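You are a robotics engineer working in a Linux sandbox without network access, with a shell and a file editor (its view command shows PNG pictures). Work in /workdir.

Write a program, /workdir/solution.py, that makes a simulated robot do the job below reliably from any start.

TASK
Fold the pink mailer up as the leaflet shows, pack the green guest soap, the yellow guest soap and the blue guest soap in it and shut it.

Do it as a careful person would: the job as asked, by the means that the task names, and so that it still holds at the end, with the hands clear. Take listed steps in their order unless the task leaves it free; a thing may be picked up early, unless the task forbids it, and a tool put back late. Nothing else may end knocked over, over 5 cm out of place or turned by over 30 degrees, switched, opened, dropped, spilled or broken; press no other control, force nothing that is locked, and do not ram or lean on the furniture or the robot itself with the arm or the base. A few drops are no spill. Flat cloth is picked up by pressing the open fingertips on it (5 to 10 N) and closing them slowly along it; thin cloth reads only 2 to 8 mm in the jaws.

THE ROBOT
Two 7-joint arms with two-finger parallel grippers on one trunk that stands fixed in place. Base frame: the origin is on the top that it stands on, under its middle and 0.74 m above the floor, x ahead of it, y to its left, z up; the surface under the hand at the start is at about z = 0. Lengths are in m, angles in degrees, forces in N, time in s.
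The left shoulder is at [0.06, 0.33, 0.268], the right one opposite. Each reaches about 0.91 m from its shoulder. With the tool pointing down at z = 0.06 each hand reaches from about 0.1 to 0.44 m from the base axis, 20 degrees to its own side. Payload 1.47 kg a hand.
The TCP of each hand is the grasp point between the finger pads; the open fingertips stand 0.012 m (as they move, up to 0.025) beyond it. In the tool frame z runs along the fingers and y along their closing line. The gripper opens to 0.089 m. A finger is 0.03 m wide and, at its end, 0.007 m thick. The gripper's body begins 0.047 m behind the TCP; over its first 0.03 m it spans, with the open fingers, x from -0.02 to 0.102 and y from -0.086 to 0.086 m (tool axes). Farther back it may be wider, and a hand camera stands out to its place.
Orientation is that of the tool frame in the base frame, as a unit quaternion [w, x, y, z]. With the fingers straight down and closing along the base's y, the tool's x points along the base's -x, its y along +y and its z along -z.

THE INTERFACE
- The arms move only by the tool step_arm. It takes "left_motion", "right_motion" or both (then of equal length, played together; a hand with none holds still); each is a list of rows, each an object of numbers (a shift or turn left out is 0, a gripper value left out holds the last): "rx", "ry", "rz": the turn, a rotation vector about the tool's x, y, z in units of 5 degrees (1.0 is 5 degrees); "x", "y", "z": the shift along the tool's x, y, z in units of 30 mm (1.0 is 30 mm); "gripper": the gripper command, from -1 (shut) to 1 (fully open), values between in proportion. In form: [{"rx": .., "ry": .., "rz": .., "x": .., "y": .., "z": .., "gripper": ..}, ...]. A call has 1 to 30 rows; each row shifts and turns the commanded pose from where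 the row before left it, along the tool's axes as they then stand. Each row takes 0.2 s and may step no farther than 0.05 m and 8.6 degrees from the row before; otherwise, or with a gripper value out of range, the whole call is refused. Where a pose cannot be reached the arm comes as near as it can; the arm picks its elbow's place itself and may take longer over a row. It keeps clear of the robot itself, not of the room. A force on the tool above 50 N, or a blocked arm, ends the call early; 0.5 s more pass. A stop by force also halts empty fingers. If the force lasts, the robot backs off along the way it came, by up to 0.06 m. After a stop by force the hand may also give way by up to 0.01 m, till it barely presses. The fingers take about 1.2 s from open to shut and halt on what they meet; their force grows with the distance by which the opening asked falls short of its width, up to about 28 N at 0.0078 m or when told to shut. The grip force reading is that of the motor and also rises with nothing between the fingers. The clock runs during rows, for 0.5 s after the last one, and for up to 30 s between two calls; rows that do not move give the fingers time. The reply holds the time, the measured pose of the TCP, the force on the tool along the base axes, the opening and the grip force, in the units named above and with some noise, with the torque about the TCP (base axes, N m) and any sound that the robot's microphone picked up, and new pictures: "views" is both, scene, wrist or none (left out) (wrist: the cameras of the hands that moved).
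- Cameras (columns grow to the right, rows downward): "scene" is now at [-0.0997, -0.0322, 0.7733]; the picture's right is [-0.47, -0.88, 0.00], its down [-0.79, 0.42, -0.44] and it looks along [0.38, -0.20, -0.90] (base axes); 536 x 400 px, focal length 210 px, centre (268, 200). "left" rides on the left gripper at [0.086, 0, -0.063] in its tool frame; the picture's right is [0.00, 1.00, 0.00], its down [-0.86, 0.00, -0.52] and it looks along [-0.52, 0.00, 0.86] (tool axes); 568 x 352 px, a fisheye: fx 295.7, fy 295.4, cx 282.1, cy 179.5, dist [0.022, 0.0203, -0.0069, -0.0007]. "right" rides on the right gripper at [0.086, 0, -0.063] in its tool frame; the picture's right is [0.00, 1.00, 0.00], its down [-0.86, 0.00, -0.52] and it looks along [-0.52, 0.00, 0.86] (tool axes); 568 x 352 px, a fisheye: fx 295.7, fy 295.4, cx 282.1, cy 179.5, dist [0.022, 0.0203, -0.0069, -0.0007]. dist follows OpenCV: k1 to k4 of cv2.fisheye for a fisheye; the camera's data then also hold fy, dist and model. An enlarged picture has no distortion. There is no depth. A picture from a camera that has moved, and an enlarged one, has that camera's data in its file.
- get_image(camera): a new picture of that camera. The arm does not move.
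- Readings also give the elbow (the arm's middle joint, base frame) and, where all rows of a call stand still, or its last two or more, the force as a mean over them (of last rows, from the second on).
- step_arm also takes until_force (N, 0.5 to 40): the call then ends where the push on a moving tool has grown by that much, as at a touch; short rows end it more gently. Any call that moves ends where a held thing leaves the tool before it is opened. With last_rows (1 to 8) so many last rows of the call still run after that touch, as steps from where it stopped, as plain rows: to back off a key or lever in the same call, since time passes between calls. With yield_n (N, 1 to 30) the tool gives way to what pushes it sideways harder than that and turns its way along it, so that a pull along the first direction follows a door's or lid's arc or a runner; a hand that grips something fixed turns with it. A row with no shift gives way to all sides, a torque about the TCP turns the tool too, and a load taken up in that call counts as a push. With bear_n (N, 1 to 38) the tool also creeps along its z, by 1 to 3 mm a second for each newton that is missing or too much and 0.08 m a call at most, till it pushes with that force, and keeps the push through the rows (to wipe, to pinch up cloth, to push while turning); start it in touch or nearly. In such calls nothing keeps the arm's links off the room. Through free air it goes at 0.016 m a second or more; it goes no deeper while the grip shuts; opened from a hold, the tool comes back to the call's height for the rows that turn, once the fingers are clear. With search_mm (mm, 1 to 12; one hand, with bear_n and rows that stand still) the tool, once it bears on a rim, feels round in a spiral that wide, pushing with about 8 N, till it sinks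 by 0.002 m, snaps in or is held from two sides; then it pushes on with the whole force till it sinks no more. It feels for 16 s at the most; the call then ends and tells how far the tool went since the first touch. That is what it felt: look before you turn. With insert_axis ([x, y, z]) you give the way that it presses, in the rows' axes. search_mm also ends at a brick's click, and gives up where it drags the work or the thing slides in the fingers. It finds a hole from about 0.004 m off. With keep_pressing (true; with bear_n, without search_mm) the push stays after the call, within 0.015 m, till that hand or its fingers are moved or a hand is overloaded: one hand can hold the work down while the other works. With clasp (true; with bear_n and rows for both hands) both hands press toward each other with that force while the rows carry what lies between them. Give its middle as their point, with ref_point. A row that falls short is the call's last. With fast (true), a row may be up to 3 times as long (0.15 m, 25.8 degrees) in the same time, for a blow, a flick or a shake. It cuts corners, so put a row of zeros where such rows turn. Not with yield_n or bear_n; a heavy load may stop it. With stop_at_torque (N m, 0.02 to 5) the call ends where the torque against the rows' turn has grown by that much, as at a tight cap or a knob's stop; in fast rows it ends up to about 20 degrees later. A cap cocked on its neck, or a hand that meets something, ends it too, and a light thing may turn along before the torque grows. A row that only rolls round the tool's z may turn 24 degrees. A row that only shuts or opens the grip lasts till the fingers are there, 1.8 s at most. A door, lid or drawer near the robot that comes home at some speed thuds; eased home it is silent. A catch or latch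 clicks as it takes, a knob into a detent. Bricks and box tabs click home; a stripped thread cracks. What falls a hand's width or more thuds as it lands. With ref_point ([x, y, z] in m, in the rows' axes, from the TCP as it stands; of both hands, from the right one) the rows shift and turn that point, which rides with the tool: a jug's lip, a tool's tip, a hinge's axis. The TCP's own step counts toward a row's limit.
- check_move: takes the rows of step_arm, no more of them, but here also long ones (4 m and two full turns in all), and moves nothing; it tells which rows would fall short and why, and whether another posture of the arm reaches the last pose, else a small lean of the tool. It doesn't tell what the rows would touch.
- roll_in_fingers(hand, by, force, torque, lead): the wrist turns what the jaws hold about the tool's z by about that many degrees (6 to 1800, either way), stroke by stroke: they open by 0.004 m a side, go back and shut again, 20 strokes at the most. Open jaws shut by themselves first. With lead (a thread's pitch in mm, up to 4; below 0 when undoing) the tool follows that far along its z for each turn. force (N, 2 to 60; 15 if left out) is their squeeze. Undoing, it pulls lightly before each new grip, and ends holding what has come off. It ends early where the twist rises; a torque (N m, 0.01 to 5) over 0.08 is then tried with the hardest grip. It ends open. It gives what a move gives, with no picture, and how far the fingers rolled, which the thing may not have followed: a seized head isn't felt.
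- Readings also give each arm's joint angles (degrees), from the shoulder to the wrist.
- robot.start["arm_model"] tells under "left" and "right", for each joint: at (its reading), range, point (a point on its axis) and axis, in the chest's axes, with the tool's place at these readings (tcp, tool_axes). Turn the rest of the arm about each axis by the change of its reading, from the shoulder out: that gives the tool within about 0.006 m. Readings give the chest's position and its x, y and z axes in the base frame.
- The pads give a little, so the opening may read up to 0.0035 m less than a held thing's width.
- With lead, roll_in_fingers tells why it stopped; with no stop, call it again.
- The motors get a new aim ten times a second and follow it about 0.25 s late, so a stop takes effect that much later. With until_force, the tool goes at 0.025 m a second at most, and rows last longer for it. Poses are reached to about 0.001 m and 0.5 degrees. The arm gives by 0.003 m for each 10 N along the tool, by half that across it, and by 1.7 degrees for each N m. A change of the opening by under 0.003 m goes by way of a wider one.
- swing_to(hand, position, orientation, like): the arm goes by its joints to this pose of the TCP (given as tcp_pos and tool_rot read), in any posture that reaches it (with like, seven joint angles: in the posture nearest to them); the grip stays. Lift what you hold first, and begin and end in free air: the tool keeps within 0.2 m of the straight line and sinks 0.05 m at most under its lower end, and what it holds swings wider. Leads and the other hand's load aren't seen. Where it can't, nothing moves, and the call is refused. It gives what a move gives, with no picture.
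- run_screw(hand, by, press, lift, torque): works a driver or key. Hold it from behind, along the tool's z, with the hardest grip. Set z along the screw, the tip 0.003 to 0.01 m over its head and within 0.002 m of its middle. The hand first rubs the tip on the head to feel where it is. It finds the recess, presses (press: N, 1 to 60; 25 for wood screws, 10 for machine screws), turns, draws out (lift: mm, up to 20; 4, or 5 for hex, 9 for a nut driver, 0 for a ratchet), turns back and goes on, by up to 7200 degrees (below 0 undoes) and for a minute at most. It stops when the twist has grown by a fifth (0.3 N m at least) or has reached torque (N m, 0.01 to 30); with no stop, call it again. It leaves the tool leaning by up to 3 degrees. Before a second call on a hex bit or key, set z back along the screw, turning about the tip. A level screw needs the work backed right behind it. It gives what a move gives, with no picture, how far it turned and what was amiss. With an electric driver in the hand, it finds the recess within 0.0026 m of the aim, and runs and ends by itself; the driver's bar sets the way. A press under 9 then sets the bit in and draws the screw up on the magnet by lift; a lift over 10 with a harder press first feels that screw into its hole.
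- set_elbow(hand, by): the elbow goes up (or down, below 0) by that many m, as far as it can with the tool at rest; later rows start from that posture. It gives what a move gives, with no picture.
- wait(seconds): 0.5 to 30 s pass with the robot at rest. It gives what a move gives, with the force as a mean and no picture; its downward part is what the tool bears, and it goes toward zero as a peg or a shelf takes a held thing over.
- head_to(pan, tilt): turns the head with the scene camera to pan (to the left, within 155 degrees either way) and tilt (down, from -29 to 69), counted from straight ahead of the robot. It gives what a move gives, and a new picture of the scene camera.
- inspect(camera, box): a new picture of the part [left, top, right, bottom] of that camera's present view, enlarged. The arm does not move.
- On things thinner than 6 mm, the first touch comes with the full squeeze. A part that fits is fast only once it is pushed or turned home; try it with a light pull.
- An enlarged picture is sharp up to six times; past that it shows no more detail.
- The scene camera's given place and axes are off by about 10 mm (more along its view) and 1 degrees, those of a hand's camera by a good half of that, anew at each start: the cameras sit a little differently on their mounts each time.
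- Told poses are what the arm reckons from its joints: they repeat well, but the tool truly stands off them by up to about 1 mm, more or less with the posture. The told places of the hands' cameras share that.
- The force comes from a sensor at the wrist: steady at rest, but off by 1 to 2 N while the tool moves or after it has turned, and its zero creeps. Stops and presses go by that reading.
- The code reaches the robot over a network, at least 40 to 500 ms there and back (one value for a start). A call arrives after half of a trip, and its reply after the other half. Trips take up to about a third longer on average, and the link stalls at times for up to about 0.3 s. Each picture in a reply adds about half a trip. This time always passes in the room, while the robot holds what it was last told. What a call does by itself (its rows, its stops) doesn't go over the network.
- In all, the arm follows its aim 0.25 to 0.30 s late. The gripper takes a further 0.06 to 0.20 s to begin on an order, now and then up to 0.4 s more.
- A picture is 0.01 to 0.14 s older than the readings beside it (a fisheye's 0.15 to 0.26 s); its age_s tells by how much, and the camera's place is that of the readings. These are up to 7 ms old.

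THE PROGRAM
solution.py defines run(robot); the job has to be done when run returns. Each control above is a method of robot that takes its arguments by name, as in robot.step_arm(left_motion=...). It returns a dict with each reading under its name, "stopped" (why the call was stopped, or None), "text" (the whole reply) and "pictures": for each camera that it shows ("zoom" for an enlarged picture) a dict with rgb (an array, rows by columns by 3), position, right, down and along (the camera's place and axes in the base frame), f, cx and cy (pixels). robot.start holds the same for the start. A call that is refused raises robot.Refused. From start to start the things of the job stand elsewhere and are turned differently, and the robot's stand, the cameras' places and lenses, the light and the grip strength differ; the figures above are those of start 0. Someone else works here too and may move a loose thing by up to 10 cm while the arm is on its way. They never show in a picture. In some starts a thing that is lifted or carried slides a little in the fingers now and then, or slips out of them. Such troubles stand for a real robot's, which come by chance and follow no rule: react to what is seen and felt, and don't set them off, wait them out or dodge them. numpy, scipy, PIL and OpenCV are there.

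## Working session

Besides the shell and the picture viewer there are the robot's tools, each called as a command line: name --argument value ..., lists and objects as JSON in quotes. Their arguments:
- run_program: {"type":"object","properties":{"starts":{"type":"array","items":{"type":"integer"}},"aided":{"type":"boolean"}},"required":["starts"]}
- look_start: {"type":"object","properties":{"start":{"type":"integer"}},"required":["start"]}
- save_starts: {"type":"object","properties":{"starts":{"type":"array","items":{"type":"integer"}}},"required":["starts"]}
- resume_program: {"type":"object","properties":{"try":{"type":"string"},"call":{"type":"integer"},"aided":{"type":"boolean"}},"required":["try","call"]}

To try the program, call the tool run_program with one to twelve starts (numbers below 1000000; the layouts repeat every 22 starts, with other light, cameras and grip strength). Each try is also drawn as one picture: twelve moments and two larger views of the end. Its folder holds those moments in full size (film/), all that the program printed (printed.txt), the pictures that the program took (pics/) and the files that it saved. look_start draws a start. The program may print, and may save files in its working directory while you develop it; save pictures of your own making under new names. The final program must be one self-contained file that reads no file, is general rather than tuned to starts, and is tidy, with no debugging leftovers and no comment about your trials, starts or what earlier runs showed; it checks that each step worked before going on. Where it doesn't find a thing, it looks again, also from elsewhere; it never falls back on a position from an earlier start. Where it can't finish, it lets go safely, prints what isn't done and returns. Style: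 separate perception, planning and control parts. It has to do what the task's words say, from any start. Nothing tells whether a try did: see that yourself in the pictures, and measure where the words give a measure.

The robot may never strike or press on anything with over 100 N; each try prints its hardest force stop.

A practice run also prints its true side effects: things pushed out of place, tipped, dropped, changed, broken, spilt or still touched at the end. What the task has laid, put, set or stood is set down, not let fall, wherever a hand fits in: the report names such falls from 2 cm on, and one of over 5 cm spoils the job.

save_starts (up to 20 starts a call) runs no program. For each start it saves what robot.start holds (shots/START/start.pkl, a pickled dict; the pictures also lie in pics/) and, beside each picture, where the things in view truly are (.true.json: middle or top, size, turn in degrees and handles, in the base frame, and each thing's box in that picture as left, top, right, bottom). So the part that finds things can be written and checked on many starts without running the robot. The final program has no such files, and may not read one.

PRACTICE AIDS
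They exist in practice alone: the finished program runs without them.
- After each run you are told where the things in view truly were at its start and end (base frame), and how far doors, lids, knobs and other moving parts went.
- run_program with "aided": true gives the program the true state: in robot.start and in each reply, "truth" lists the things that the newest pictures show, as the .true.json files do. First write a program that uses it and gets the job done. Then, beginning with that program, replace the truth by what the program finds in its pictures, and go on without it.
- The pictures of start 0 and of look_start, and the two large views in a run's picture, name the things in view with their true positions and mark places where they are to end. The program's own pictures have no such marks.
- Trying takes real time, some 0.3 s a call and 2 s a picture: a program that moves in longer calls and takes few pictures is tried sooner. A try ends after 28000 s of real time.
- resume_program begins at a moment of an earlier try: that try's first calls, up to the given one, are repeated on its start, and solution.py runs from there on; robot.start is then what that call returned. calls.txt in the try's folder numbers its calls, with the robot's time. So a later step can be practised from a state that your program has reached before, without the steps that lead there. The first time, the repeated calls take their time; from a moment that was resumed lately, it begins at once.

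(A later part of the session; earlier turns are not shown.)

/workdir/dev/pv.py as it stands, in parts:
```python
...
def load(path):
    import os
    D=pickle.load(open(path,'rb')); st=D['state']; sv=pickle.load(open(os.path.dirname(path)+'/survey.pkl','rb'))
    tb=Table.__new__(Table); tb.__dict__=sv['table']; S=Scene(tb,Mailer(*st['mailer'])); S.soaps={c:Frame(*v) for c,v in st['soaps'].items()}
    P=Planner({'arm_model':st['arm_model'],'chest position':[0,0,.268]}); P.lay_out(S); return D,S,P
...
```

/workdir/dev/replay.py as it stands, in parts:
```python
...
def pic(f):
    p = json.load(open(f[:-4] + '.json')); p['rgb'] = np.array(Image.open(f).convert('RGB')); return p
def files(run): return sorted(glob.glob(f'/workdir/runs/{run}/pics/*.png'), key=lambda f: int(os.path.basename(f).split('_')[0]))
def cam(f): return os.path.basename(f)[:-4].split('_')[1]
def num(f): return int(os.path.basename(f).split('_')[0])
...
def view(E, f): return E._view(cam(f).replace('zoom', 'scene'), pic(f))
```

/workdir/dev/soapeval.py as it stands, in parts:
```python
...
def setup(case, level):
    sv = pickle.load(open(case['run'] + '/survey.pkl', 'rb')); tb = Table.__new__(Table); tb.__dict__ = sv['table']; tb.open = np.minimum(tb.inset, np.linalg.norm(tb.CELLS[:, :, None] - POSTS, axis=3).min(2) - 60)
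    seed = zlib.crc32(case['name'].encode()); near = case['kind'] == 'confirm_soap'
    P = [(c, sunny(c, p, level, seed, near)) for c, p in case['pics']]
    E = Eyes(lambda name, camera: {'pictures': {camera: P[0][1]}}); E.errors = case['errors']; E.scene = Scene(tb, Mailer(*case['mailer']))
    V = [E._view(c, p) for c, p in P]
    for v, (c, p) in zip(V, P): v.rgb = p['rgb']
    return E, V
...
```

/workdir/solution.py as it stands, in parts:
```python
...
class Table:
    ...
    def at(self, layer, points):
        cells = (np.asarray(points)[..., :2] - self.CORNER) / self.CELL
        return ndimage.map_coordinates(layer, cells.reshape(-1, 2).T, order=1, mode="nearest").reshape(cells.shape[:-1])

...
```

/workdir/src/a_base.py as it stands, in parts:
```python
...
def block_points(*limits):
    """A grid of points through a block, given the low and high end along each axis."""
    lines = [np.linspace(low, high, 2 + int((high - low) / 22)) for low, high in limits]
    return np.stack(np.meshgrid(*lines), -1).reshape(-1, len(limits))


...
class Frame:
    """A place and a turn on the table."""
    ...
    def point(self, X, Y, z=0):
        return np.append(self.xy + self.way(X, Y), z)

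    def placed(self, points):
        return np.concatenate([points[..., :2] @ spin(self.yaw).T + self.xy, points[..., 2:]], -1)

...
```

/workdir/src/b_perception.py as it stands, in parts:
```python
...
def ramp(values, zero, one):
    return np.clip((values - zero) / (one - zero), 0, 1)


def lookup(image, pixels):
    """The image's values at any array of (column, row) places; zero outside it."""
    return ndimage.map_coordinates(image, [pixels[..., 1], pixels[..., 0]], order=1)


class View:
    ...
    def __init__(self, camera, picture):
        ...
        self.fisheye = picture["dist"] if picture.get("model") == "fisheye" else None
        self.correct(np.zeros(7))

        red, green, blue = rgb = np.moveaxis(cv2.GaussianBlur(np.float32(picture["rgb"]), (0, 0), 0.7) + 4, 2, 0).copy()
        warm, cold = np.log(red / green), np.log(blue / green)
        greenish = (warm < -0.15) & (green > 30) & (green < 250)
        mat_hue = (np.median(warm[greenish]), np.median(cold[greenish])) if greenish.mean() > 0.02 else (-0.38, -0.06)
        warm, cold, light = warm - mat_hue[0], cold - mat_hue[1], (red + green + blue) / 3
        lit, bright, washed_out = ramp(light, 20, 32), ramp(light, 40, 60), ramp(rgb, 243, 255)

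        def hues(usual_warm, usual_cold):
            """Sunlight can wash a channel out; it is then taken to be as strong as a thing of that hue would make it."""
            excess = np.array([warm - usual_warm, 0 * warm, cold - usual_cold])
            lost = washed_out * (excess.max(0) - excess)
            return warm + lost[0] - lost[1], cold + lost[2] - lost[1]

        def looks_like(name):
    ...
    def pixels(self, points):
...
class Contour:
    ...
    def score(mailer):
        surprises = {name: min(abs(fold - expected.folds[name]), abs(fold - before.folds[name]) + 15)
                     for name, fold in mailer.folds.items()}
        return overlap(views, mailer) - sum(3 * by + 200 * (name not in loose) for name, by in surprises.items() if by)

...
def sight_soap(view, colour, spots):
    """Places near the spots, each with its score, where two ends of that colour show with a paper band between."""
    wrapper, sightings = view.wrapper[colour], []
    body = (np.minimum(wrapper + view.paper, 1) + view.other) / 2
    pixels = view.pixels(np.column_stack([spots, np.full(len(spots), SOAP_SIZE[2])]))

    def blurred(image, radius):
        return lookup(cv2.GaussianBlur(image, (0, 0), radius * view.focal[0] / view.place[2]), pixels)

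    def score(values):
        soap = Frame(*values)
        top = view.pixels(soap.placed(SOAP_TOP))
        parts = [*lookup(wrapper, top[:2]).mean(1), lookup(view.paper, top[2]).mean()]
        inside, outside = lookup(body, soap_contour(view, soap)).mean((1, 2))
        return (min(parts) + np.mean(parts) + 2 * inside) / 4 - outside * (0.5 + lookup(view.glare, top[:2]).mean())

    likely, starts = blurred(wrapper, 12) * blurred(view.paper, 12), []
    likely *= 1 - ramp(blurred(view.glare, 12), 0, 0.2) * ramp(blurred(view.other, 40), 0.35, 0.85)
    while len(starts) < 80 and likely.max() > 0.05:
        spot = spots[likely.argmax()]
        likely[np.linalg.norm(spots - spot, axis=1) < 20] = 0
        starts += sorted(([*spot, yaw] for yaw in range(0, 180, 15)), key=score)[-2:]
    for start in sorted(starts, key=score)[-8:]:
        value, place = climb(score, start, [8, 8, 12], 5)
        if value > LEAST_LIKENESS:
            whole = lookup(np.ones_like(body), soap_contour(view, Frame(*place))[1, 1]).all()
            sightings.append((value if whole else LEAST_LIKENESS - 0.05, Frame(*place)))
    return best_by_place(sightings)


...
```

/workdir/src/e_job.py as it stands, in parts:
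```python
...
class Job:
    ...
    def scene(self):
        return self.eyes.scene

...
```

```bash
cd /workdir && cat > /tmp/ff.py <<'EOF'
import pickle, numpy as np
from collections import defaultdict
np.set_printoptions(precision=2, suppress=True, linewidth=160)
F = {l: pickle.load(open('/tmp/feat_%d.pkl' % l, 'rb')) for l in (0, 190)}
def vec(f): return [f['val'], min(f['ends']), max(f['ends']), f['paper'], f['endpaper'], f['midw'], *f['own'], *f['other'], f['glare']]
def best(l, score):
    B = {}; rest = defaultdict(list)
    for f in F[l]:
        if f['kind'] in ('true', 'box'):
            k = (f['name'], f['c'])
            if k not in B or score(f) > score(B[k]): B[k] = f
        else: rest[f['kind']].append(f)
    for f in B.values(): rest[f['kind']].append(f)
    return rest
if __name__ == '__main__':
  print('val endmin endmax paper endpaper midw ownin ownout othin othout glare')
  for l in F:
    R = best(l, lambda f: f['val'])
    for k in ('true', 'box', 'false', 'swap'):
        X = np.array([vec(f) for f in R[k] if k in ('true', 'box') or f['val'] > .4]); print(l, k, len(X))
        if len(X):
            for q in (3, 50, 97): print('   ', np.percentile(X, q, 0))
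    for f in sorted(R['false'], key=lambda f: -f['val'])[:6]: print(f['name'], f['c'], f['xy'].round(), np.array(vec(f)))
EOF
python3 /tmp/ff.py
```

```text
val endmin endmax paper endpaper midw ownin ownout othin othout glare
0 true 252
    [0.68 0.6  0.87 0.93 0.   0.   0.65 0.   0.76 0.01 0.  ]
    [0.85 0.85 0.98 1.   0.11 0.   0.87 0.03 0.95 0.07 0.  ]
    [0.94 0.97 1.   1.   0.22 0.88 0.98 0.09 1.   0.3  0.21]
0 box 66
    [0.51 0.27 0.55 0.62 0.   0.   0.53 0.   0.62 0.   0.  ]
    [0.81 0.8  0.99 1.   0.1  0.   0.8  0.01 0.85 0.02 0.  ]
    [0.94 0.98 1.   1.   0.24 0.04 0.91 0.06 0.94 0.08 0.  ]
0 false 15
    [0.4  0.2  0.32 0.35 0.26 0.15 0.5  0.05 0.58 0.07 0.  ]
    [0.45 0.36 0.45 0.47 0.33 0.3  0.69 0.18 0.86 0.26 0.  ]
    [0.49 0.47 0.49 0.69 0.47 0.4  0.82 0.37 0.93 0.49 0.  ]
0 swap 7
    [0.41 0.01 0.24 0.8  0.16 0.06 0.32 0.   0.92 0.03 0.05]
    [0.51 0.42 0.62 0.95 0.35 0.8  0.6  0.11 0.98 0.21 0.26]
    [0.63 0.74 0.94 0.99 0.51 0.96 0.73 0.14 1.   0.28 0.87]
097_start10 survey yellow [387. 222.] [0.51 0.42 0.48 0.42 0.33 0.3  0.82 0.24 0.93 0.35 0.  ]
097_start4 survey yellow [392. 578.] [0.48 0.36 0.49 0.41 0.24 0.34 0.72 0.18 0.89 0.28 0.  ]
097_start13 survey yellow [386. 222.] [0.47 0.47 0.49 0.39 0.28 0.3  0.73 0.22 0.83 0.31 0.  ]
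097_start15 0115 yellow [394. 244.] [0.46 0.46 0.48 0.47 0.33 0.3  0.81 0.37 0.92 0.48 0.  ]
097_start15 0048 yellow [394. 244.] [0.46 0.45 0.47 0.51 0.34 0.28 0.83 0.38 0.93 0.48 0.  ]
097_start15 0073 yellow [394. 244.] [0.46 0.46 0.49 0.48 0.33 0.3  0.82 0.37 0.92 0.48 0.  ]
190 true 167
    [0.63 0.57 0.85 0.91 0.01 0.   0.66 0.   0.78 0.01 0.  ]
    [0.84 0.92 0.99 1.   0.16 0.67 0.9  0.03 0.97 0.08 0.1 ]
    [0.94 0.99 1.   1.   0.86 1.   0.98 0.12 1.   0.33 0.96]
190 box 43
    [0.7  0.49 0.75 0.91 0.   0.   0.7  0.   0.74 0.   0.  ]
    [0.84 0.76 0.98 1.   0.12 0.   0.82 0.02 0.89 0.05 0.  ]
    [0.93 0.99 1.   1.   0.26 0.8  0.93 0.07 0.99 0.13 0.25]
190 false 12
    [0.4  0.18 0.31 0.49 0.3  0.06 0.66 0.17 0.82 0.23 0.  ]
    [0.44 0.46 0.56 0.95 0.91 0.56 0.84 0.28 0.88 0.28 0.47]
    [0.5  0.83 0.88 0.99 0.97 0.87 0.91 0.35 0.97 0.33 0.84]
190 swap 105
    [0.4  0.   0.   0.83 0.14 0.39 0.33 0.   0.76 0.02 0.02]
    [0.45 0.24 0.5  1.   0.54 0.94 0.51 0.01 0.95 0.1  0.8 ]
    [0.76 0.91 0.98 1.   0.94 1.   0.75 0.17 1.   0.32 0.97]
098_start9 0277 yellow [196. 261.] [0.51 0.83 0.85 0.96 0.96 0.86 0.86 0.28 0.94 0.28 0.83]
098_start9 0277 green [195. 261.] [0.5  0.83 0.84 0.96 0.96 0.86 0.86 0.28 0.94 0.28 0.84]
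098_start4 survey yellow [391. 578.] [0.48 0.35 0.5  0.4  0.24 0.33 0.71 0.18 0.88 0.27 0.  ]
098_start17 0077 yellow [152. 180.] [0.46 0.74 0.89 0.98 0.97 0.88 0.89 0.33 0.98 0.33 0.74]
113_start62 survey yellow [390. 580.] [0.45 0.28 0.36 0.7  0.42 0.23 0.68 0.19 0.87 0.28 0.01]
097_start6 survey yellow [387. 578.] [0.45 0.22 0.31 0.65 0.42 0.22 0.69 0.16 0.86 0.22 0.  ]
```

```bash
cd /workdir && cat > /tmp/fg.py <<'EOF'
import sys; sys.path.insert(0, '/tmp')
from ff import *
def mk(w, k, og=0.5):
    def s(f):
        parts = [*f['ends'], f['paper'] - k * f['endpaper'] * (1 - f['glare'])]; i, o = (f['own'] + f['other']) / 2
        return (w[0] * min(parts) + w[1] * np.mean(parts) + w[2] * i) / sum(w) - o * (og + f['glare'])
    return s
for name, s in dict(now=mk((1, 1, 2), 0), band=mk((1, 1, 2), 1), eq=mk((1, 1, 1), 0), eqband=mk((1, 1, 1), 1), mean=mk((1, 2, 1), 1), half=mk((1,1,2),.6)).items():
    print(name)
    for l in F:
        R = best(l, s); v = {k: np.sort([s(f) for f in R[k]]) for k in ('true', 'box', 'false', 'swap')}
        print('  ', l, 'true', v['true'][:4], 'box', v['box'][:4], 'false', v['false'][::-1][:5], 'swap', (v['swap'] > .45).sum())
EOF
python3 /tmp/fg.py
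```

```text
now
   0 true [0.62 0.63 0.63 0.64] box [0.47 0.47 0.51 0.54] false [0.51 0.48 0.47 0.46 0.46] swap 5
   190 true [0.61 0.62 0.62 0.62] box [0.61 0.7  0.72 0.72] false [0.51 0.5  0.48 0.46 0.45] swap 53
band
   0 true [0.58 0.59 0.61 0.62] box [0.44 0.45 0.5  0.53] false [0.42 0.41 0.41 0.39 0.39] swap 5
   190 true [0.59 0.61 0.61 0.61] box [0.6  0.69 0.7  0.71] false [0.48 0.48 0.44 0.42 0.41] swap 46
eq
   0 true [0.59 0.61 0.61 0.64] box [0.42 0.44 0.52 0.53] false [0.43 0.41 0.41 0.4  0.39] swap 4
   190 true [0.6  0.61 0.61 0.61] box [0.58 0.67 0.7  0.71] false [0.5  0.49 0.44 0.43 0.41] swap 37
eqband
   0 true [0.56 0.57 0.58 0.59] box [0.39 0.42 0.52 0.52] false [0.33 0.33 0.32 0.31 0.29] swap 3
   190 true [0.57 0.58 0.59 0.6 ] box [0.58 0.66 0.68 0.69] false [0.47 0.47 0.41 0.41 0.37] swap 34
mean
   0 true [0.56 0.58 0.58 0.6 ] box [0.36 0.42 0.54 0.56] false [0.31 0.3  0.29 0.29 0.29] swap 3
   190 true [0.58 0.6  0.6  0.61] box [0.62 0.67 0.69 0.69] false [0.47 0.46 0.41 0.4  0.37] swap 35
half
   0 true [0.59 0.6  0.61 0.62] box [0.45 0.46 0.5  0.53] false [0.44 0.44 0.43 0.43 0.41] swap 5
   190 true [0.6  0.61 0.62 0.62] box [0.61 0.69 0.71 0.71] false [0.5  0.49 0.44 0.44 0.43] swap 48
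```

```bash
cd /workdir && cat >> /tmp/fg.py <<'EOF'
s = mk((1, 1, 1), 0); R = best(0, s)
for f in sorted(R['box'], key=s)[:6]: print(f['name'], f['c'], f['view'], np.array(vec(f)), np.array(f['e']))
EOF
python3 /tmp/fg.py | tail -6 | tee /tmp/o.txt; python3 dev/soapshow.py $(awk '{print "0:"$1"."$2":"substr($3,1,1)}' /tmp/o.txt)
```

```text
097_start5 0757 green 2 [0.47 0.27 0.31 0.62 0.35 0.37 0.59 0.   0.64 0.01 0.  ] [9.22 0.75]
097_start5 0782 green 2 [0.47 0.26 0.51 0.84 0.22 0.25 0.53 0.02 0.62 0.05 0.  ] [2.92 2.5 ]
098_start36 0646 green 2 [0.54 0.27 0.92 0.99 0.07 0.01 0.55 0.   0.61 0.   0.  ] [0.5  1.75]
097_start5 0782 blue 2 [0.51 0.54 0.55 0.92 0.12 0.   0.44 0.07 0.52 0.08 0.  ] [2.5 1.5]
098_start36 0670 green 2 [0.55 0.3  0.93 0.98 0.07 0.01 0.56 0.   0.62 0.   0.  ] [0.71 2.5 ]
098_start36 0732 green 2 [0.57 0.33 0.86 0.98 0.07 0.   0.58 0.   0.64 0.   0.  ] [2.06 2.5 ]
```

View /tmp/a.png

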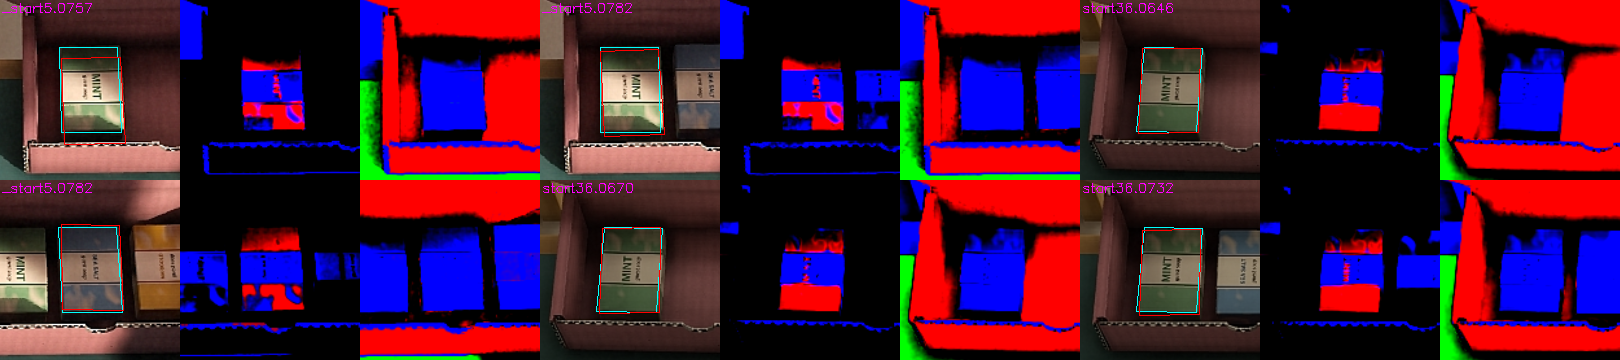

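```bash
cd /workdir && python3 - <<'EOF'
import sys; sys.path.insert(0,'dev'); from ed import *
sub('b', "ramp(light, 40, 60)", "ramp(light, 28, 44)")
sub('b', "(min(parts) + np.mean(parts) + 2 * inside) / 4 - outside", "(min(parts) + np.mean(parts) + inside) / 3 - outside")
EOF
export OMP_NUM_THREADS=1; (N=8 python3 dev/soapeval.py 0 2 > /tmp/e0.txt 2>&1 &  N=8 python3 dev/soapeval.py 190 3 > /tmp/e1.txt 2>&1; wait); cut -c1-420 /tmp/e0.txt /tmp/e1.txt
```

```text
097_start13 0035 conf g rough [104, 143, 48]->[109, 138, 46]
098_start25 0717 conf g rough [234, -360, -10]->[239, -361, -10]
0 survey {'ok': 36} mm [1.5 2.9 3.4] deg [0.5 1.5 1.5]
0 confirm_soap {'ok': 55, 'rough': 2} mm [1.1 2.9 6.7] deg [0.8 1.5 2.5]
0 look {'ok': 288} mm [1.4 3.7 4.7] deg [0.8 2.  5. ]
true [(0.6, 'start36 0068', 'y'), (0.61, 'start12 0053', 'b'), (0.62, 'start36 0562', 'y'), (0.64, 'start36 0048', 'y'), (0.67, 'start1016 0030', 'b')] 
box [(0.57, 'start5 0782', 'g'), (0.59, 'start5 0757', 'g'), (0.64, 'start5 0782', 'b'), (0.64, 'start5 0782', 'y'), (0.67, 'start5 0757', 'y')] 
false 0 []
1.3 s a case
097_start13 0075 conf g rough [13, 164, 32]->[15, 161, 47]
097_start3 0119 look g missed [241, -361, -10]->None
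097_start3 0746 look g missed [241, -361, -10]->None
098_start1 0030 look y missed [17, 218, 141]->None
190 survey {'ok': 33} mm [1.1 2.7 3. ] deg [0.8 1.7 2.5]
190 look {'ok': 195, 'missed': 3} mm [1.5 3.2 5.2] deg [0.5 2.  6.5]
190 confirm_soap {'ok': 32, 'rough': 1} mm [1.1 3.2 3.6] deg [ 0.5  3.  15.2]
true [(0.58, 'start1000 0029', 'y'), (0.58, 'start4 0155', 'b'), (0.61, 'start20 0053', 'b'), (0.62, 'start1016 0030', 'b'), (0.62, 'start36 0323', 'y')] 
box [(0.52, 'start5 0712', 'g'), (0.6, 'start5 0757', 'g'), (0.64, 'start5 0801', 'g'), (0.71, 'start36 0646', 'g'), (0.72, 'start17 0664', 'b')] 
false 12 [(0.58, 'start17 0099', 'y', [154, 180]), (0.56, 'start17 0099', 'g', [154, 180]), (0.48, 'start10 survey', 'y', [386, 222]), (0.4, 'start25 0712', 'y', [138, 318]), (0.4, 'start19 survey', 'y', [-156, -274]), (0.4, 'start19 survey', 'g', [-156, -274]), (0.4, 'start13 survey', 'g', [13, -798]), (0.4, 'start13 0696', 'g', [21, -800])]
2.2 s a case
```

```bash
cd /workdir && python3 dev/soapshow.py "0:start13.0035:g" "0:start25.0717:g" "190:start13.0075:g" "190:097_start3.0119:g" "190:098_start1.0030:y"
```

```text
(no output)
```

View /tmp/a.png

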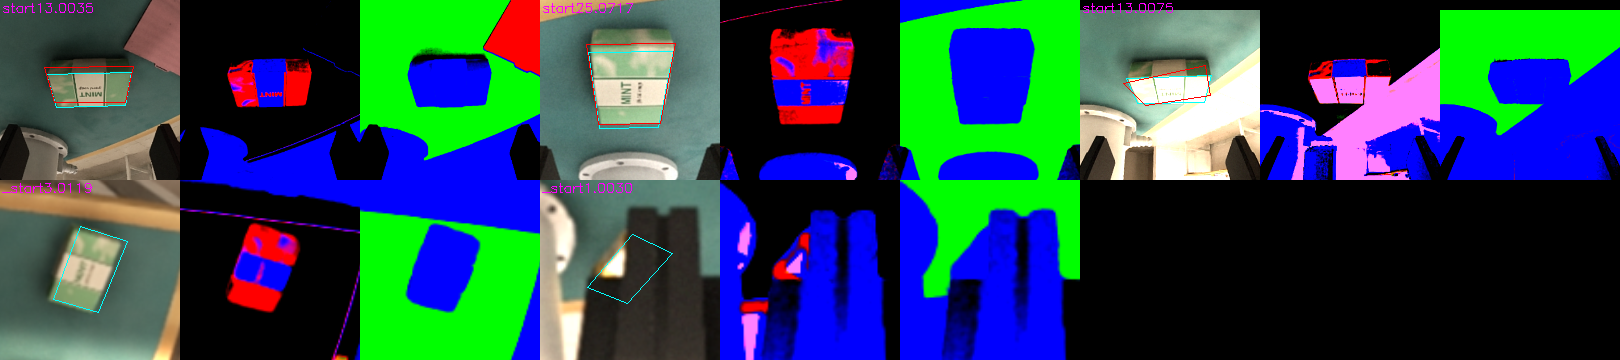

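```bash
cd /workdir && python3 - <<'EOF'
import sys; sys.path.insert(0,'dev'); from ed import *
sub('b', """        parts = [*lookup(wrapper, top[:2]).mean(1), lookup(view.paper, top[2]).mean()]
""", """        paper, glare = lookup(view.paper, top).mean(1), lookup(view.glare, top[:2]).mean()
        parts = [*lookup(wrapper, top[:2]).mean(1), paper[2] - (1 - glare) * paper[:2].mean()]
""")
sub('b', "(min(parts) + np.mean(parts) + inside) / 3 - outside * (0.5 + lookup(view.glare, top[:2]).mean())", "(min(parts) + np.mean(parts) + 2 * inside) / 4 - outside * (0.5 + glare)")
EOF
cat > /tmp/dbg.py <<'EOF'
import sys; __name__ = 'x'
exec(open('/workdir/dev/soapeval.py').read())
case = next(c for c in pickle.load(open('/tmp/soapset.pkl', 'rb')) if c['name'] == '097_start3 0119'); E, V = setup(case, 190); tb = E.scene.table; T = Frame(*case['truth']['green'])
print(tb.at(tb.open, T.xy), [lookup(v.mat, v.pixels(T.placed(SOAP_TOP))).mean() for v in V], [v.pixels(T.point(0,0)).round() for v in V], [v.mat.shape for v in V])
for v in V: print([(round(a, 2), f.xy.round()) for a, f in sight_soap(v, 'green', tb.CELLS[tb.open > 8])], [(round(a, 2), f.xy.round()) for a, f in sight_soap(v, 'green', T.xy + block_points((-11, 11), (-11, 11)))])
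EOF
export OMP_NUM_THREADS=1; python3 /tmp/dbg.py; (N=8 python3 dev/soapeval.py 0 1 confirm > /tmp/e0.txt 2>&1 &  N=8 python3 dev/soapeval.py 190 1 confirm > /tmp/e1.txt 2>&1; wait); cut -c1-420 /tmp/e0.txt /tmp/e1.txt | grep -v "^true\|^box\|^false"
```

```text
39.0 [np.float32(0.018486826), np.float32(0.13773414), np.float32(0.0)] [array([511., 128.]), array([412., 153.]), array([652.,  77.])] [(352, 568), (352, 568), (400, 536)]
[] [(np.float32(0.75), array([ 240., -362.]))]
[] [(np.float32(0.9), array([ 239., -356.]))]
[] []
097_start13 0035 conf g rough [104, 143, 48]->[109, 138, 45]
098_start11 0062 conf y rough [94, 178, 68]->[98, 174, 67]
098_start25 0717 conf g rough [234, -360, -10]->[239, -361, -10]
0 confirm_soap {'ok': 102, 'rough': 3} mm [1.1 3.2 6.7] deg [0.5 1.5 3. ]
0.2 s a case
097_start13 0075 conf g missed [13, 164, 32]->None
098_start11 0062 conf y rough [94, 178, 68]->[98, 174, 67]
190 confirm_soap {'ok': 103, 'missed': 1, 'rough': 1} mm [1.1 3.1 5.3] deg [0.5 1.5 1.8]
0.2 s a case
```

```bash
cd /workdir && cat >> /tmp/dbg.py <<'EOF'
spots = tb.CELLS[tb.open > 8]
for view in V[:2]:
    pixels = view.pixels(np.column_stack([spots, np.full(len(spots), 20)]))
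    blurred = lambda image, radius: lookup(cv2.GaussianBlur(image, (0, 0), radius * view.focal[0] / view.place[2]), pixels)
    k = np.linalg.norm(spots - T.xy, axis=1).argmin()
    print([round(float(x[k]), 2) for x in (blurred(view.wrapper['green'], 12), blurred(view.paper, 12), blurred(view.glare, 12), blurred(view.other, 40))], spots[k], (blurred(view.wrapper['green'], 12) * blurred(view.paper, 12)).max())
EOF
python3 /tmp/dbg.py | tail -2
```

```text
[0.27, 0.39, 0.0, 0.62] [ 240 -360] 0.9822866
[0.34, 0.62, 0.0, 0.44] [ 240 -360] 0.98965317
```

```bash
cd /workdir && python3 - <<'EOF'
import sys; sys.path.insert(0,'dev'); from ed import *
sub('b', """    likely *= 1 - ramp(blurred(view.glare, 12), 0, 0.2) * ramp(blurred(view.other, 40), 0.35, 0.85)
    while len(starts) < 80 and likely.max() > 0.05:""", """    likely *= 1 - ramp(blurred(view.glare, 12), 0, 0.2) * np.interp(blurred(view.other, 40), [0.35, 0.85], [0.75, 1])
    while len(starts) < 100 and likely.max() > 0.03:""")
EOF
export OMP_NUM_THREADS=1; (N=8 python3 dev/soapeval.py 0 3 "look|survey" > /tmp/e0.txt 2>&1 &  N=8 python3 dev/soapeval.py 190 3 > /tmp/e1.txt 2>&1; wait); cut -c1-320 /tmp/e0.txt /tmp/e1.txt
```

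```text
0 survey {'ok': 33} mm [1.  2.5 2.5] deg [0.5 1.5 2.5]
0 look {'ok': 192} mm [1.4 3.4 5.9] deg [0.5 1.8 2.5]
true [(0.54, 'start21 0052', 'y'), (0.56, 'start21 0542', 'y'), (0.62, 'start12 0053', 'b'), (0.66, 'start1016 0030', 'b'), (0.68, 'start4 0263', 'b')] 
box [(0.58, 'start5 0782', 'g'), (0.63, 'start5 0712', 'g'), (0.63, 'start5 0782', 'b'), (0.64, 'start5 0782', 'y'), (0.68, 'start36 0646', 'g')] 
false 0 []
3.5 s a case
097_start13 0075 conf g missed [13, 164, 32]->None
098_start1 0030 look y missed [17, 218, 141]->None
190 survey {'ok': 33} mm [1.  2.6 2.8] deg [0.8 1.9 2.5]
190 look {'ok': 197, 'missed': 1} mm [1.4 3.7 9. ] deg [0.5 1.5 3.2]
190 confirm_soap {'ok': 32, 'missed': 1} mm [0.9 3.  3.2] deg [0.6 1.2 1.2]
true [(0.51, 'start36 0323', 'y'), (0.57, 'start1000 0029', 'y'), (0.58, 'start4 0155', 'b'), (0.61, 'start7 0030', 'g'), (0.61, 'start7 0138', 'g')] 
box [(0.5, 'start5 0712', 'g'), (0.6, 'start5 0757', 'g'), (0.61, 'start5 0801', 'g'), (0.72, 'start36 0646', 'g'), (0.72, 'start5 0757', 'y')] 
false 4 [(0.58, 'start17 0099', 'y', [154, 180]), (0.56, 'start17 0099', 'g', [154, 180]), (0.4, 'start19 survey', 'y', [-150, -274]), (0.4, 'start19 survey', 'g', [-150, -274])]
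3.3 s a case
```

```bash
cd /workdir && python3 - <<'EOF'
import sys; sys.path.insert(0,'dev'); from ed import *
sub('b', "likely.max() > 0.03", "likely.max() > 0.045")
EOF
grep -h -i "left the\|slip\|leaves\|no longer\|did not close" runs/10[67]_*/printed.txt | cut -c1-200; ls runs/107_start61 | head; sed -n 655,660p runs/107_start61/calls.txt | cut -c1-250
```

```text
pack next: the fingers did not close on the soap
park one: the fingers did not close on the soap
park one: stopped in row 21 (left hand): the held thing left the tool; the commanded pose is now the measured one
pack next: stopped in row 23 (right hand): the held thing left the tool; the commanded pose is now the measured one
pack next: stopped in row 19 (left hand): the held thing left the tool; the commanded pose is now the measured one
park one: stopped in row 10 (left hand): the held thing left the tool; the commanded pose is now the measured one
pack next: the green soap is no longer where it was
park one: the fingers did not close on the soap
pack next: stopped in row 11 (left hand): the held thing left the tool; the commanded pose is now the measured one
pack next: stopped in row 30 (left hand): the held thing left the tool; the commanded pose is now the measured one
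park one: the fingers did not close on the soap
park one: stopped in row 1 (left hand): the held thing left the tool; the commanded pose is now the measured one
pack next: stopped in row 30 (left hand): the held thing left the tool; the commanded pose is now the measured one
pack next: the yellow soap is no longer where it was
pack next: the yellow soap is no longer where it was
pack next: the yellow soap is no longer where it was
pack next: the yellow soap is no longer where it was
pack next: the yellow soap is no longer where it was
pack next: the yellow soap is no longer where it was
pack next: the yellow soap is no longer where it was
pack next: the yellow soap is no longer where it was
pack next: the yellow soap is no longer where it was
pack next: the yellow soap is no longer where it was
park one: stopped in row 10 (left hand): the held thing left the tool; the commanded pose is now the measured one
pack next: stopped in row 24 (right hand): the held thing left the tool; the commanded pose is now the measured one
park one: stopped in row 22 (left hand): the held thing left the tool; the commanded pose is now the measured one
pack next: stopped in row 30 (right hand): the held thing left the tool; the commanded pose is now the measured one
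pack next: stopped in row 11 (left hand): the held thing left the tool; the commanded pose is now the measured one
pack next: the yellow soap is no longer where it was
park one: the fingers did not close on the soap
pack next: stopped in row 15 (left hand): the held thing left the tool; the commanded pose is now the measured one
calls.txt
film
film.png
pics
printed.txt
solution.py
655 1485.2 s step_arm
656 1487.2 s step_arm
657 1487.5 s get_image
658 1489.5 s step_arm
659 1491.0 s step_arm
660 1492.7 s wait
```

```bash
cd /workdir && grep -c "left the tool" runs/*/printed.txt | grep -v ":0" | tr '\n' ' ' | sed 's/runs\///g; s/\/printed.txt//g'; echo; grep -h "left the tool" runs/0[89]*/printed.txt runs/10[0-5]*/printed.txt runs/113*/printed.txt | grep -o "^[a-z _]*\|row [0-9]*" | tr '\n' ' ' | cut -c1-900; echo; cat dev/replay.py | head -40; ls runs/107_start61/pics | tail -5; cat runs/107_start61/pics/$(ls runs/107_start61/pics | grep json | tail -1) | tr -d ' \n' | cut -c1-400
```

```text
016_start16:2 021_start16:1 022_start16:2 038_start16:1 040_start16:1 046_start16:1 047_start16:1 048_start16:2 049_start16:2 050_start16:1 054_start16:2 065_start16:1 077_start16:2 078_start16:1 088_start0:1 097_start10:1 097_start15:1 097_start20:2 098_start13:1 098_start36:1 098_start4:1 106_start46:3 106_start47:1 106_start52:1 106_start53:1 106_start55:1 107_start56:1 107_start57:2 107_start59:2 107_start61:1 107_start65:1 
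pack next row 30 park one row 18 park one row 30 pack next row 29 pack next row 18 pack next row 9 park one row 16 park one row 19 

"""Offline replay of a clean run's pictures."""
import sys, glob, json, os, pickle, numpy as np
from PIL import Image
def load_src():
    g = {}
    exec(compile(''.join(open(f).read() for f in sorted(glob.glob('/workdir/src/*.py'))), 'sol', 'exec'), g)
    return g
def pic(f):
    p = json.load(open(f[:-4] + '.json')); p['rgb'] = np.array(Image.open(f).convert('RGB')); return p
def files(run): return sorted(glob.glob(f'/workdir/runs/{run}/pics/*.png'), key=lambda f: int(os.path.basename(f).split('_')[0]))
def cam(f): return os.path.basename(f)[:-4].split('_')[1]
def num(f): return int(os.path.basename(f).split('_')[0])
def eyes_of(G, run):
    F = [f for f in files(run) if num(f) > 0]
    z = next(i for i, f in enumerate(F) if cam(f) == 'zoom')
    E = G['Eyes'](lambda name, **k: {'pictures': {'zoom': pic(F[z])}})
    E.overview = E._view('scene', pic(F[0]))
    E.survey([E._view(cam(f), pic(f)) for f in F[z - 12:z]])
    return E, F[z + 1:]
def view(E, f): return E._view(cam(f).replace('zoom', 'scene'), pic(f))
947_right.png
948_scene.json
948_scene.png
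949_zoom.json
949_zoom.png
{"position":[-0.0986,-0.0,0.7681],"right":[-0.0006,-1.0,0.0],"down":[-0.9319,0.0006,-0.3627],"along":[0.3627,-0.0002,-0.9319],"f":1097.2,"cx":71.5,"cy":327.3,"age_s":0.031}
```

```bash
cd /workdir && grep "pack next: stopped in row \(2[0-9]\|30\)" runs/*/printed.txt | cut -c6-62; cat > /tmp/sl.py <<'EOF'
import sys; sys.path.insert(0, '/workdir/dev')
from replay import *; import cv2
rows = []
for run in sys.argv[1:]:
    F = files(run); calls = {int(l.split()[0]): l.split()[3] for l in open(f'/workdir/runs/{run}/calls.txt') if l[0].isdigit()}
    tiles = []
    for i, f in enumerate(F):
        n = num(f)
        if cam(f) in ('left', 'right') and calls.get(n) == 'get_image' and [calls.get(n + k) for k in (-1, 1, 2, 3)] == ['step_arm'] * 3 + ['wait'] and n > 450:
            z = next(g for g in F[i:] if cam(g) == 'scene'); im = pic(z)['rgb']; h, w = im.shape[:2]
            im = cv2.resize(im[h // 2 - 75:h // 2 + 55, w // 2 - 125:w // 2 + 125], (300, 156)); cv2.putText(im, f'{run[4:]} {n}-{num(z)}', (2, 12), 0, .4, (255, 0, 255)); tiles.append(im)
    rows.append(np.hstack((tiles + [tiles[0] * 0] * 5)[:5]))
cv2.imwrite('/tmp/a.png', np.vstack(rows)[..., ::-1])
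EOF
python3 /tmp/sl.py $(grep -l "pack next: stopped in row \(2[0-9]\|30\)" runs/10[67]*/printed.txt | cut -d/ -f2)
```

```text
088_start0/printed.txt:pack next: stopped in row 30 (righ
097_start20/printed.txt:pack next: stopped in row 29 (lef
106_start46/printed.txt:pack next: stopped in row 23 (rig
106_start53/printed.txt:pack next: stopped in row 30 (lef
107_start56/printed.txt:pack next: stopped in row 30 (lef
107_start57/printed.txt:pack next: stopped in row 24 (rig
107_start59/printed.txt:pack next: stopped in row 30 (rigTraceback (most recent call last):
  File "/tmp/sl.py", line 12, in <module>
    rows.append(np.hstack((tiles + [tiles[0] * 0] * 5)[:5]))
                                    ~~~~~^^^
IndexError: list index out of range
```

View /tmp/a.png

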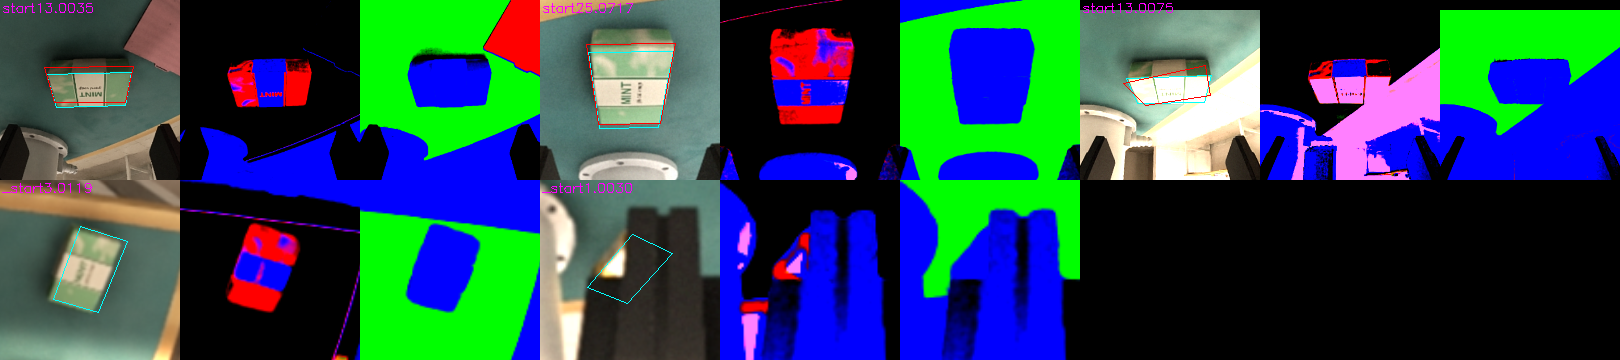

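```bash
cd /workdir && ls runs/107_start59/pics | grep png | sed 's/.png//' | awk -F_ '$1>590 && $1<720' | tr '\n' ' '; echo; awk '$1>625 && $1<680 {printf "%s:%s ", $1, substr($4,1,3)}' runs/107_start59/calls.txt; echo; sed -n '/def move/,/def go/p' src/d_control.py
```

```text
602_left 603_right 604_scene 605_zoom 610_right 639_left 640_right 641_scene 642_zoom 647_right 659_left 660_right 661_scene 662_zoom 667_right 683_left 684_right 685_scene 686_zoom 691_right 702_left 703_right 704_scene 705_zoom 710_left 
626:ste 627:ste 628:ste 629:ste 630:swi 631:get 632:get 633:get 634:ins 635:ste 636:swi 637:ste 638:ste 639:get 640:ste 641:ste 642:ste 643:ste 644:ste 645:ste 646:ste 647:ste 648:ste 649:swi 650:get 651:get 652:get 653:ins 654:ste 655:swi 656:ste 657:ste 658:get 659:ste 660:ste 661:wai 662:ste 663:ste 664:ste 665:ste 666:ste 667:ste 668:wai 669:ste 670:ste 671:ste 672:ste 673:swi 674:get 675:get 676:get 677:ins 678:ste 679:swi 
    def move(self, paths, pace=35, alarms=6):
        """Moves one hand or both together through poses, by at most `pace` a row.

        Card that springs off a finger is reported as a lost load and halts both hands; so many alarms are passed over.
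        """
        rest, self.busy = self._timed(paths, pace), min(paths)
        while any(rest.values()):
            rows = {NAME[side] + "_motion": [self._row(side, pose) for pose in rest[side][:30]] for side in rest}
            reply = self.call("step_arm", **rows)
            if reply["stopped"] or "short by" in reply["text"] or "out of reach" in reply["text"]:
                row = re.search(r"row (\d+)", reply["text"])
                rest = {side: path[int(row.group(1)) - 1 if row else 0:] for side, path in rest.items()}
                idle = {side: self.aim[side] for side in NAME if side not in rest}
                self.aim = {side: self.measured(side, rest.get(side, [self.aim[side]])[0][6]) for side in NAME}
                if "left the tool" not in reply["text"]:
                    raise Blocked(reply["stopped"] or "a pose is out of reach")
                if not alarms:
                    raise Trouble(reply["stopped"])
                if idle:
                    self.move(idle, 2, alarms - 1)
                return self.move(rest, pace + 1, alarms - 1)
            rest = {side: path[30:] for side, path in rest.items()}

    def settle(self, *sides):
        """In free air, takes out what the hands have drifted from their aims."""
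        goals = {side: self.aim[side] for side in sides}
        for _ in range(2):
            now = {side: self.measured(side, goal[6]) for side, goal in goals.items()}
            off = {side: goal for side, goal in goals.items() if np.abs(pose_change(now[side], goal)).max() > 0.8}
            if off:
                self.aim.update({side: now[side] for side in off})
                self.move(off)

    def go(self, goals):
```

```bash
cd /workdir && cat > /tmp/sl.py <<'EOF'
import sys; sys.path.insert(0, '/workdir/dev')
from replay import *; import cv2
rows = []
for run in sys.argv[1:]:
    F = [f for f in files(run) if num(f) > 0]; calls = [l.split() for l in open(f'/workdir/runs/{run}/calls.txt') if l[0].isdigit()]
    idx = [i for i, c in enumerate(calls) if c[3] in ('get_image', 'inspect', 'head_to')]; assert len(idx) == len(F), (len(idx), len(F))
    tiles = []
    for i, (f, k) in enumerate(zip(F, idx)):
        if cam(f) in ('left', 'right') and [c[3] for c in calls[k + 1:k + 4]] == ['step_arm'] * 2 + ['wait'] and k > 500 and float(calls[k + 1][1]) - float(calls[k][1]) > 1.5 and np.hypot(pic(f)['position'][0] - .25, pic(f)['position'][1]) > .22:
            j = next(j for j in range(i, len(F)) if cam(F[j]) == 'scene'); im = pic(F[j])['rgb']; h, w = im.shape[:2]
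            im = cv2.resize(im[h // 2 - 65:h // 2 + 45, w // 2 - 125:w // 2 + 125], (325, 143)); cv2.putText(im, f'{run[4:]} {calls[k][0]}-{calls[idx[j]][0]}', (2, 12), 0, .45, (255, 0, 255)); tiles.append(im)
    rows.append(np.hstack((tiles + [np.zeros((143, 325, 3), np.uint8)] * 5)[:5]))
cv2.imwrite('/tmp/a.png', np.vstack(rows)[..., ::-1])
EOF
python3 /tmp/sl.py $(grep -l "pack next: stopped in row \(2[0-9]\|30\)" runs/10[67]*/printed.txt | cut -d/ -f2)
```

```text
(no output)
```

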